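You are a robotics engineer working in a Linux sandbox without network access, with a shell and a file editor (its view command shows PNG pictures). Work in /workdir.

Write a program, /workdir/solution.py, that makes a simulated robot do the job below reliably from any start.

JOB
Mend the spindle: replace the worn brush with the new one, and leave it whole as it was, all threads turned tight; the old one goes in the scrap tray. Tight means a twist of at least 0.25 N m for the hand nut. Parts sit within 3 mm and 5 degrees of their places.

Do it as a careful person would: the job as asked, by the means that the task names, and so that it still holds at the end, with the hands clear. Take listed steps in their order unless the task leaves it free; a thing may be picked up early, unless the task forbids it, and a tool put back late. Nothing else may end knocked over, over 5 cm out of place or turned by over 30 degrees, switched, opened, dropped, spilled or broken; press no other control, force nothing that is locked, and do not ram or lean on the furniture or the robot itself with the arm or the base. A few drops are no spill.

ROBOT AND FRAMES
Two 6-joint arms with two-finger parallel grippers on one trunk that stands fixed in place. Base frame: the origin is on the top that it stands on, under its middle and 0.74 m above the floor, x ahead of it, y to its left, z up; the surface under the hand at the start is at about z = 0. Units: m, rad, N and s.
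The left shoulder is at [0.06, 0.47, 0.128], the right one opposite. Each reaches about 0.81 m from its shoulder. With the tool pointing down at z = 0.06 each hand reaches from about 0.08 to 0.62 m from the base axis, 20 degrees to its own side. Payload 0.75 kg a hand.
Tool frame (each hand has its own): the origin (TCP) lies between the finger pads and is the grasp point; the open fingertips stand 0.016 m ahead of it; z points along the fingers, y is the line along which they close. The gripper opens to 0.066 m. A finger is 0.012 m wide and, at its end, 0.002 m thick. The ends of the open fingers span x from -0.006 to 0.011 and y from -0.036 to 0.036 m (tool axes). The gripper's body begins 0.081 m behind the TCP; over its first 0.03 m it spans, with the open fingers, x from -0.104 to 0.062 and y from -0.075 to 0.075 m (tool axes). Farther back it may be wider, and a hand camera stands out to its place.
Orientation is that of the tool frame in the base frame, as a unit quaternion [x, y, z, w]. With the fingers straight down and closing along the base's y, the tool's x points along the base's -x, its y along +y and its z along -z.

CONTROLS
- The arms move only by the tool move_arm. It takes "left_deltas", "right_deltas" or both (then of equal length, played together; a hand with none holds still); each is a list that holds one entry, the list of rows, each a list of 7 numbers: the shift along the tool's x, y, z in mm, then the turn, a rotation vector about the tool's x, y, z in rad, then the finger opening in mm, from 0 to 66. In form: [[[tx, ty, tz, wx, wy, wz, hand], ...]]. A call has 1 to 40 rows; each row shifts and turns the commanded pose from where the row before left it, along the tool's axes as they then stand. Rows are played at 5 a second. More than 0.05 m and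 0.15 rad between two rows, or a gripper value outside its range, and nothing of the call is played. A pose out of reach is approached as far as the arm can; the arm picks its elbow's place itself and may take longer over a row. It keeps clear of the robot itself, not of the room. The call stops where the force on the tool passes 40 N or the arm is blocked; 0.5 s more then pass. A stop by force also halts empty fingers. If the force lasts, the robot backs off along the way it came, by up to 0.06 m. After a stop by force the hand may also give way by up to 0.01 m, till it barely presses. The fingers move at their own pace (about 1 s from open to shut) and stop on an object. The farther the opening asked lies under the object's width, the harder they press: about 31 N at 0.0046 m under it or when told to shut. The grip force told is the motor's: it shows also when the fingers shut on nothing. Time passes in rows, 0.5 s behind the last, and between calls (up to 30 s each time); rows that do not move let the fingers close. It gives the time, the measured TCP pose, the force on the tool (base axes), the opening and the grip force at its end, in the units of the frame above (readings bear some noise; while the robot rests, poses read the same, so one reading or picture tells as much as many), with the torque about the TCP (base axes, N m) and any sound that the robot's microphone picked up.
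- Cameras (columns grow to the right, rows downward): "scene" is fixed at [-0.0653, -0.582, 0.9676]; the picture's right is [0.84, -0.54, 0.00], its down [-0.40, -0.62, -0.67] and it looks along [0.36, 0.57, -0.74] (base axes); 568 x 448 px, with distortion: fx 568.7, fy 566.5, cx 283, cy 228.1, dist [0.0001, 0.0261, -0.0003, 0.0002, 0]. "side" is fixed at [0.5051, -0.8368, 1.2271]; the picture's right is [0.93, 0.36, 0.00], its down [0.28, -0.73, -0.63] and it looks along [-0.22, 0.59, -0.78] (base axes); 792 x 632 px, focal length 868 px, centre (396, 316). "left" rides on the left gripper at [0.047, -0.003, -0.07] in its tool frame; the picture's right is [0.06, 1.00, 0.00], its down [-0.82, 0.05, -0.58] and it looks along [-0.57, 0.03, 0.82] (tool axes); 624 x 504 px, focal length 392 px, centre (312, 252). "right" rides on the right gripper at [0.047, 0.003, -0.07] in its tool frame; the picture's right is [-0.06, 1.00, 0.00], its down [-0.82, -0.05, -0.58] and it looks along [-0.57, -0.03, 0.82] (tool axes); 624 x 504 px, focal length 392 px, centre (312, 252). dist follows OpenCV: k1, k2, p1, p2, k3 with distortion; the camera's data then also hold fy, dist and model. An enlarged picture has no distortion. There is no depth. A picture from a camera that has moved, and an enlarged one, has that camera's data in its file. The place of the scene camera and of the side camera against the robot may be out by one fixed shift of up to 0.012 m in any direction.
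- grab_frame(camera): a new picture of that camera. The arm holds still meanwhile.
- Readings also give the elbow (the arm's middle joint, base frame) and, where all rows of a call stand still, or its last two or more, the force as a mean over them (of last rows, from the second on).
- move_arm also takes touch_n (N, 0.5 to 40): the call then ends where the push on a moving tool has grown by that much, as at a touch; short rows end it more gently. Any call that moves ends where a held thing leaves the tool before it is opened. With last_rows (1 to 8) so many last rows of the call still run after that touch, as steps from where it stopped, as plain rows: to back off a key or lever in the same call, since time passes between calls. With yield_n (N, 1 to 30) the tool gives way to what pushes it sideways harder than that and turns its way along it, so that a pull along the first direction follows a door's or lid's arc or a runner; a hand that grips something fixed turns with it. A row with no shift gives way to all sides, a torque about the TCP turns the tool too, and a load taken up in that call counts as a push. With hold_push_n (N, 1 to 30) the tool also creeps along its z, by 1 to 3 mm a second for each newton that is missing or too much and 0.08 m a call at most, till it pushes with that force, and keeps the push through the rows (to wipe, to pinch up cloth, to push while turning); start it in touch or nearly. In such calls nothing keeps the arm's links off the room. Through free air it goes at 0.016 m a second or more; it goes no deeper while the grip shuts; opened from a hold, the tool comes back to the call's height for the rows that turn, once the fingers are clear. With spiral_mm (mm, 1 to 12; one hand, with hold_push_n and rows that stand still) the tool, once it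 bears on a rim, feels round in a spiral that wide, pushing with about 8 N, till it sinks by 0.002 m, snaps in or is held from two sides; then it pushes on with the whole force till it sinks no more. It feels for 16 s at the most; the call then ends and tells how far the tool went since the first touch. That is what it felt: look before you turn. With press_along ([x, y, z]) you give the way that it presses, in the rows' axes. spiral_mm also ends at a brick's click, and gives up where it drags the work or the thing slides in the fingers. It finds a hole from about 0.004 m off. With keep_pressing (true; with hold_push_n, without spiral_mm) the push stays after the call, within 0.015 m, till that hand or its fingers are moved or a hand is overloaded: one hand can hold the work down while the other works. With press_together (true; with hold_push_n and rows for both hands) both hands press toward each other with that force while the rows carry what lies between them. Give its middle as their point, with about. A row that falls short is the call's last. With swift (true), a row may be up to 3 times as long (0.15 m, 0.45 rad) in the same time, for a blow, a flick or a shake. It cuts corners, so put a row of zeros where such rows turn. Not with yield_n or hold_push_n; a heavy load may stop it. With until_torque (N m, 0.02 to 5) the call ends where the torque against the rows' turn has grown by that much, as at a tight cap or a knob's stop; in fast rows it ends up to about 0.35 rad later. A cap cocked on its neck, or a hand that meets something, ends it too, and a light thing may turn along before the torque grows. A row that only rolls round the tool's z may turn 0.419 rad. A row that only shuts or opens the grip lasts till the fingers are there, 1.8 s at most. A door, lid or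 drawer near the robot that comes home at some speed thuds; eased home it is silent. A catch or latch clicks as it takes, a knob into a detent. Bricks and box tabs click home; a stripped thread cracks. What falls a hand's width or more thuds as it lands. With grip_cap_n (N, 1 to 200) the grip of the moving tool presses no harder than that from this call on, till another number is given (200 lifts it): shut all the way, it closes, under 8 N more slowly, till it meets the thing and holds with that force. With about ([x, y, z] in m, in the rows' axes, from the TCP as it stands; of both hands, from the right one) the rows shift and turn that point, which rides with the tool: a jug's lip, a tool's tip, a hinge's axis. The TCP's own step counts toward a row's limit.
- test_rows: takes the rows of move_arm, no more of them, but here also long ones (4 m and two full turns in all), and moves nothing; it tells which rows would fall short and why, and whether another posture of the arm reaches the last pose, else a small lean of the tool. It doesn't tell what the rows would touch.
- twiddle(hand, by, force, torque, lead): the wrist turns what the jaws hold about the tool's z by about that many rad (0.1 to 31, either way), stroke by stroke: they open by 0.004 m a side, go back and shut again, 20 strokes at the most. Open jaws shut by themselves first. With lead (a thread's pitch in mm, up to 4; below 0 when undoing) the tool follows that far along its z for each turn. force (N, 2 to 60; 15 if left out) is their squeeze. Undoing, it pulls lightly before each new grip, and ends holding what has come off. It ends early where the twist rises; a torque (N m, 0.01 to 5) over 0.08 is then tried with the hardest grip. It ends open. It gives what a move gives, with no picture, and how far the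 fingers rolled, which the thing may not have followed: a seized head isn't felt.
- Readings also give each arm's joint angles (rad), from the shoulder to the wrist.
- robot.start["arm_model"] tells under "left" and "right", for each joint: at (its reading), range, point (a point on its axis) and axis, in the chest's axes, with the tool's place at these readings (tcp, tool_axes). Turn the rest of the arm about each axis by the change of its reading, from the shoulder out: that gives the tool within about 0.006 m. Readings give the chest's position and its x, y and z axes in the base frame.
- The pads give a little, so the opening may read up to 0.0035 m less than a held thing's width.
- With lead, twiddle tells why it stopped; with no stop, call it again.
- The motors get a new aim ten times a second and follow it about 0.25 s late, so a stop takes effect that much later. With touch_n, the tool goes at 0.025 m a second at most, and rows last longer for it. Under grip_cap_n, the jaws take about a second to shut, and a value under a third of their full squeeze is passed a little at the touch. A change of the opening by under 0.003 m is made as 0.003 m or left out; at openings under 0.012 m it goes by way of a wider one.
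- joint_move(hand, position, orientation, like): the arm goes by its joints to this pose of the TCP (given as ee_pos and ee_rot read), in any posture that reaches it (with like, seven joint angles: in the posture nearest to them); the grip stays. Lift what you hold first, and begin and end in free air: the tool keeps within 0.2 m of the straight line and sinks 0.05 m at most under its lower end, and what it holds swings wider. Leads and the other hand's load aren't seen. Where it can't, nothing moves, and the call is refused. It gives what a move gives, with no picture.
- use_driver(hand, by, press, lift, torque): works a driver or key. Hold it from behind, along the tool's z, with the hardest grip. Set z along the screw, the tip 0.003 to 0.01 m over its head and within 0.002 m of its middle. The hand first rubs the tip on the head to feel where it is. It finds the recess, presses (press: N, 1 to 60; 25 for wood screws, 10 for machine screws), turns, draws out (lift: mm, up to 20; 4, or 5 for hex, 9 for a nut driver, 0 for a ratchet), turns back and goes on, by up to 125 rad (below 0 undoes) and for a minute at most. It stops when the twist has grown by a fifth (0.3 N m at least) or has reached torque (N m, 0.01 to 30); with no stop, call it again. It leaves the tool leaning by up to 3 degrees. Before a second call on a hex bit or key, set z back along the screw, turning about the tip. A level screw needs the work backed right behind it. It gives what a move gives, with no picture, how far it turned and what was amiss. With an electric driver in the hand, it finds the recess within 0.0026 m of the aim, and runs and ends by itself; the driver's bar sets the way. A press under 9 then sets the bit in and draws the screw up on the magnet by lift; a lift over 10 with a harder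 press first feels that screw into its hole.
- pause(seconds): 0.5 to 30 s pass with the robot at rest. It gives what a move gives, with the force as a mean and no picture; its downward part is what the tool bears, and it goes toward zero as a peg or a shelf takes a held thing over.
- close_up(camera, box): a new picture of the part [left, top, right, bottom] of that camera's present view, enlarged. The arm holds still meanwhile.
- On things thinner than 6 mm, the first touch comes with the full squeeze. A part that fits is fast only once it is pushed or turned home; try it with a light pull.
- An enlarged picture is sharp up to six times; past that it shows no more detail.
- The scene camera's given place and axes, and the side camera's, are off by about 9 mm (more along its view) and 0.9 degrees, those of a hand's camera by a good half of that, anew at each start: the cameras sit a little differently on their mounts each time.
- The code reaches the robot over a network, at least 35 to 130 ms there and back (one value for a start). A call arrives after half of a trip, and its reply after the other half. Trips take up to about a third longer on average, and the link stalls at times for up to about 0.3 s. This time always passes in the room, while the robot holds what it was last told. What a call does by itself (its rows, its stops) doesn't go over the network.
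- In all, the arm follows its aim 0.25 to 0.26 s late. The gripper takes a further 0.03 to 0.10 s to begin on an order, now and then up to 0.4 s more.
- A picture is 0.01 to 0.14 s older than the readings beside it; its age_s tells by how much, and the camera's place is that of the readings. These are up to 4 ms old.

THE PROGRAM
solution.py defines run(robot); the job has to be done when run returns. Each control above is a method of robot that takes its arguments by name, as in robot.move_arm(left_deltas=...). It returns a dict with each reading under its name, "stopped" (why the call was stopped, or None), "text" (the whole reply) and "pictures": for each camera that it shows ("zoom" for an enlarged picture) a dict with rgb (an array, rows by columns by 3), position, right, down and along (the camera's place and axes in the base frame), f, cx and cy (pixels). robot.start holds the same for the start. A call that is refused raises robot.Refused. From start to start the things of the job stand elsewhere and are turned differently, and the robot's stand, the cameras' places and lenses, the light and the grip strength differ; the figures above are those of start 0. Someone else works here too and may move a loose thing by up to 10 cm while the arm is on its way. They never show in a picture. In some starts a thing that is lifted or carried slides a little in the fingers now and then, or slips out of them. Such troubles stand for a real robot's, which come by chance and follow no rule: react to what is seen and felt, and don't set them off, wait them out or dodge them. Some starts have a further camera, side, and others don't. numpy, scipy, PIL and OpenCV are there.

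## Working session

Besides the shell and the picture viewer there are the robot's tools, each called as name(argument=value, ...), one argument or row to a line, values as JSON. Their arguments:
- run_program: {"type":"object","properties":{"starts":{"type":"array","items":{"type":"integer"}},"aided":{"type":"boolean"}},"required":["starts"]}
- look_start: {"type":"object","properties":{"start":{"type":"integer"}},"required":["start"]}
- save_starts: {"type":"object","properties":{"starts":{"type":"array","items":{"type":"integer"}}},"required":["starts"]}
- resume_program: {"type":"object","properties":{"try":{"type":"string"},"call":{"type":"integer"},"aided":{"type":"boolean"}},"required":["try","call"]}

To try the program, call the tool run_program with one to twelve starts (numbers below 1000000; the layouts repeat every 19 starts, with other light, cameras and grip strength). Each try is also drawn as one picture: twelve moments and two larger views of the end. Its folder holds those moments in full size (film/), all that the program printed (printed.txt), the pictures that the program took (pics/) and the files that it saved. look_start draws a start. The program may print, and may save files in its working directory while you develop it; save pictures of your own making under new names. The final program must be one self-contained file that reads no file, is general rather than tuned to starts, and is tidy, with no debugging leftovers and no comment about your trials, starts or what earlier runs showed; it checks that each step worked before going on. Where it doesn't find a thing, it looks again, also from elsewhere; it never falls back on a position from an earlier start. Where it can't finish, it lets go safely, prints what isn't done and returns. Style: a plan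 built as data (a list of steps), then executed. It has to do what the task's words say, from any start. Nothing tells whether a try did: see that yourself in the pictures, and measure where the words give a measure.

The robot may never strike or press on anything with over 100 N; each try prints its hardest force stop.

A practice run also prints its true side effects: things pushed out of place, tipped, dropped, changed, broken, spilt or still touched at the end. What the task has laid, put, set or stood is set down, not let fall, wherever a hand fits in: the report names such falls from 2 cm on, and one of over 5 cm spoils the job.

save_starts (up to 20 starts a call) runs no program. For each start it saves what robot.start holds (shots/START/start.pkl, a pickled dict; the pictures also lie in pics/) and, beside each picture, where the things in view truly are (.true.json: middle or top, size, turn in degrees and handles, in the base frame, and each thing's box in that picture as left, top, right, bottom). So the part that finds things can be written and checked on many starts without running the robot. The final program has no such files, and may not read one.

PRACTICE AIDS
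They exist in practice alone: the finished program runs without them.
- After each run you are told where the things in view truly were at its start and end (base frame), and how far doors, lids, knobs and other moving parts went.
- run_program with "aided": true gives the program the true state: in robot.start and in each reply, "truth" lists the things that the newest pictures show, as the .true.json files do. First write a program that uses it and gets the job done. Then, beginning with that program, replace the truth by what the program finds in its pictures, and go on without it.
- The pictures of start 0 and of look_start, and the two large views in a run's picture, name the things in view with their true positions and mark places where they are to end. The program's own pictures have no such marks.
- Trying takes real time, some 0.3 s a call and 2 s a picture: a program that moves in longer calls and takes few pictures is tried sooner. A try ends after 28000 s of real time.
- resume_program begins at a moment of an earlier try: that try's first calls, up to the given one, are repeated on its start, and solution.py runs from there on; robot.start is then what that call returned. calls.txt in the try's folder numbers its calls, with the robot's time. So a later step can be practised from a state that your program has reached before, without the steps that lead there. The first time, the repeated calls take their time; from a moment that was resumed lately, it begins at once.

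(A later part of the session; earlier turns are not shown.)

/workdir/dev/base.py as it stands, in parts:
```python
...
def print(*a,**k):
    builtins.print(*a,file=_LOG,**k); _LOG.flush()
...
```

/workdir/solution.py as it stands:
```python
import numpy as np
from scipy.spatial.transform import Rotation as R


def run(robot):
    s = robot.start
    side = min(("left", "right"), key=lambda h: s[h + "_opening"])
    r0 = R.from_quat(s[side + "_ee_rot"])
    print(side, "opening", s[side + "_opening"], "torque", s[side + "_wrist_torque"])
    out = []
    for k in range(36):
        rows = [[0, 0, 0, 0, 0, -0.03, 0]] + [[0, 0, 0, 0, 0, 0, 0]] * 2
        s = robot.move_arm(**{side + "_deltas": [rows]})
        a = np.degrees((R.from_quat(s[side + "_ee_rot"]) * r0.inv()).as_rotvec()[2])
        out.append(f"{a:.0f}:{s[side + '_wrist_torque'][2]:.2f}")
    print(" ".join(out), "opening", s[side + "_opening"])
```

resume_program(
  try="046_start105",
  call=402,
)

```text
start 105: the program ran to its end; ended at 827 s after 36 calls; force stops 0; side effects: bf nut is still touched; picture: runs/047_start105/film.png
truly, at the start (base frame, m): new brush middle [0.215, -0.02, 0.016], turned -83.0 degrees; felt disc middle [0.18, 0.15, 0.1], turned -90.0 degrees; cotton mop middle [0.18, 0.15, 0.131], turned -90.0 degrees; clamp flange middle [0.18, 0.15, 0.155], turned -90.0 degrees; hand nut middle [0.18, 0.15, 0.174], turned -90.0 degrees; worn brush middle [0.18, 0.15, 0.056], turned -90.0 degrees; scrap tray top [0.143, -0.256, 0.004], turned -18.0 degrees; leaflet middle [0.509, 0.25, 0.133], turned -86.0 degrees; scrap tray middle [0.143, -0.256, 0.013], turned -18.0 degrees
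truly, at the end (base frame, m): new brush middle [0.18, 0.151, 0.056], turned -51.0 degrees; felt disc middle [0.18, 0.15, 0.101], turned -91.0 degrees; cotton mop middle [0.18, 0.15, 0.132], turned -92.0 degrees; clamp flange middle [0.18, 0.15, 0.156], turned -91.0 degrees; hand nut middle [0.18, 0.15, 0.175], turned -63.0 degrees; worn brush middle [0.146, -0.249, 0.02], turned -74.0 degrees; scrap tray top [0.143, -0.256, 0.004], turned -18.0 degrees; scrap tray middle [0.143, -0.256, 0.013], turned -18.0 degrees; leaflet middle [0.509, 0.25, 0.133], turned -86.0 degrees
left opening 0.0658 torque [-0.12, -0.04, 0.01]
2:-0.02 2:-0.17 3:-0.30 4:-0.45 5:-0.51 6:-0.56 8:-0.46 11:-0.42 13:-0.33 15:-0.31 17:-0.25 19:-0.21 21:-0.18 23:-0.12 25:-0.16 26:-0.14 28:-0.09 30:-0.11 32:-0.08 33:-0.07 35:-0.05 37:-0.08 39:-0.07 41:-0.04 42:-0.07 44:-0.05 46:-0.05 47:-0.05 49:-0.05 51:-0.04 53:-0.05 54:-0.08 56:-0.08 58:-0.07 60:-0.04 61:-0.04 opening 0.0378
```

resume_program(
  try="046_start100",
  call=366,
)

```text
start 100: the program ran to its end; ended at 766 s after 36 calls; force stops 0; side effects: bf nut is still touched; picture: runs/048_start100/film.png
truly, at the start (base frame, m): new brush middle [0.212, 0.074, 0.016], turned -5.0 degrees; felt disc middle [0.28, 0.2, 0.1], turned -90.0 degrees; cotton mop middle [0.28, 0.2, 0.131], turned -90.0 degrees; clamp flange middle [0.28, 0.2, 0.155], turned -90.0 degrees; hand nut middle [0.28, 0.2, 0.174], turned -90.0 degrees; worn brush middle [0.28, 0.2, 0.056], turned -90.0 degrees; scrap tray top [0.254, -0.217, 0.004], turned -52.0 degrees; leaflet middle [0.586, 0.333, 0.133], turned -108.0 degrees; scrap tray middle [0.254, -0.217, 0.013], turned -52.0 degrees
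truly, at the end (base frame, m): new brush middle [0.28, 0.201, 0.056], turned -31.0 degrees; felt disc middle [0.28, 0.2, 0.101], turned -118.0 degrees; cotton mop middle [0.28, 0.199, 0.132], turned -89.0 degrees; clamp flange middle [0.28, 0.2, 0.156], turned -88.0 degrees; hand nut middle [0.28, 0.2, 0.175], turned -2.0 degrees; worn brush middle [0.258, -0.216, 0.02], turned -70.0 degrees; scrap tray top [0.254, -0.217, 0.004], turned -52.0 degrees; leaflet middle [0.586, 0.333, 0.133], turned -108.0 degrees; scrap tray middle [0.254, -0.217, 0.013], turned -52.0 degrees
left opening 0.0658 torque [-0.02, 0.05, -0.03]
1:0.02 3:-0.06 3:-0.26 4:-0.37 5:-0.47 6:-0.53 8:-0.52 10:-0.45 12:-0.38 14:-0.29 17:-0.24 18:-0.22 21:-0.22 22:-0.17 24:-0.14 26:-0.17 28:-0.09 30:-0.11 32:-0.09 33:-0.10 35:-0.06 37:-0.04 38:-0.09 40:-0.06 42:-0.02 44:-0.04 45:-0.04 47:-0.06 49:-0.08 51:-0.06 52:-0.06 54:-0.06 56:-0.07 57:-0.05 59:-0.07 61:-0.04 opening 0.0374
```

resume_program(
  try="046_start101",
  call=367,
)

```text
start 101: the program ran to its end; ended at 803 s after 36 calls; force stops 0; side effects: bf nut is still touched; picture: runs/049_start101/film.png
truly, at the start (base frame, m): new brush middle [0.257, -0.015, 0.016], turned -116.0 degrees; felt disc middle [0.28, 0.15, 0.1], turned -90.0 degrees; cotton mop middle [0.28, 0.15, 0.131], turned -90.0 degrees; clamp flange middle [0.28, 0.15, 0.155], turned -90.0 degrees; hand nut middle [0.28, 0.15, 0.174], turned -90.0 degrees; worn brush middle [0.28, 0.15, 0.056], turned -90.0 degrees; scrap tray top [0.31, -0.206, 0.004], turned 30.0 degrees; leaflet middle [0.503, 0.278, 0.133], turned -83.0 degrees; scrap tray middle [0.31, -0.206, 0.013], turned 30.0 degrees
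truly, at the end (base frame, m): new brush middle [0.28, 0.15, 0.056], turned -116.0 degrees; felt disc middle [0.28, 0.15, 0.101], turned -89.0 degrees; cotton mop middle [0.28, 0.15, 0.132], turned -89.0 degrees; clamp flange middle [0.28, 0.15, 0.156], turned -78.0 degrees; hand nut middle [0.28, 0.15, 0.175], turned -51.0 degrees; worn brush middle [0.312, -0.199, 0.02], turned -112.0 degrees; scrap tray top [0.31, -0.206, 0.004], turned 30.0 degrees; leaflet middle [0.503, 0.278, 0.133], turned -83.0 degrees; scrap tray middle [0.31, -0.206, 0.013], turned 30.0 degrees
left opening 0.0658 torque [-0.1, -0.06, 0.05]
1:-0.07 2:-0.17 3:-0.29 4:-0.40 5:-0.48 7:-0.54 9:-0.50 11:-0.39 13:-0.34 15:-0.29 17:-0.24 19:-0.23 21:-0.20 23:-0.14 25:-0.14 26:-0.13 28:-0.17 30:-0.10 32:-0.13 34:-0.07 35:-0.08 37:-0.04 39:-0.06 40:-0.08 42:-0.03 44:-0.04 46:-0.07 47:-0.07 49:-0.07 51:-0.05 53:-0.04 54:-0.07 56:-0.05 58:-0.06 59:-0.05 61:-0.05 opening 0.0377
```

```bash
cd /workdir && cp tmp/solution_final.py solution.py && cmp solution.py runs/046_start105/solution.py && python -c "import solution; print('restored', solution.run)" && for p in "slipped out" "did not close"; do echo "$p: $(cat runs/04[56]_start*/printed.txt | grep -c "$p") times in $(grep -l "$p" runs/04[56]_start*/printed.txt | wc -l) tries"; done; cat runs/04[56]_start*/printed.txt | grep -v "slipped out\|did not close" | sort | uniq -c
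```

```text
restored <function run at 0x7f7664b41f80>
slipped out: 12 times in 8 tries
did not close: 6 times in 6 tries
     24 The spindle is mended.
```

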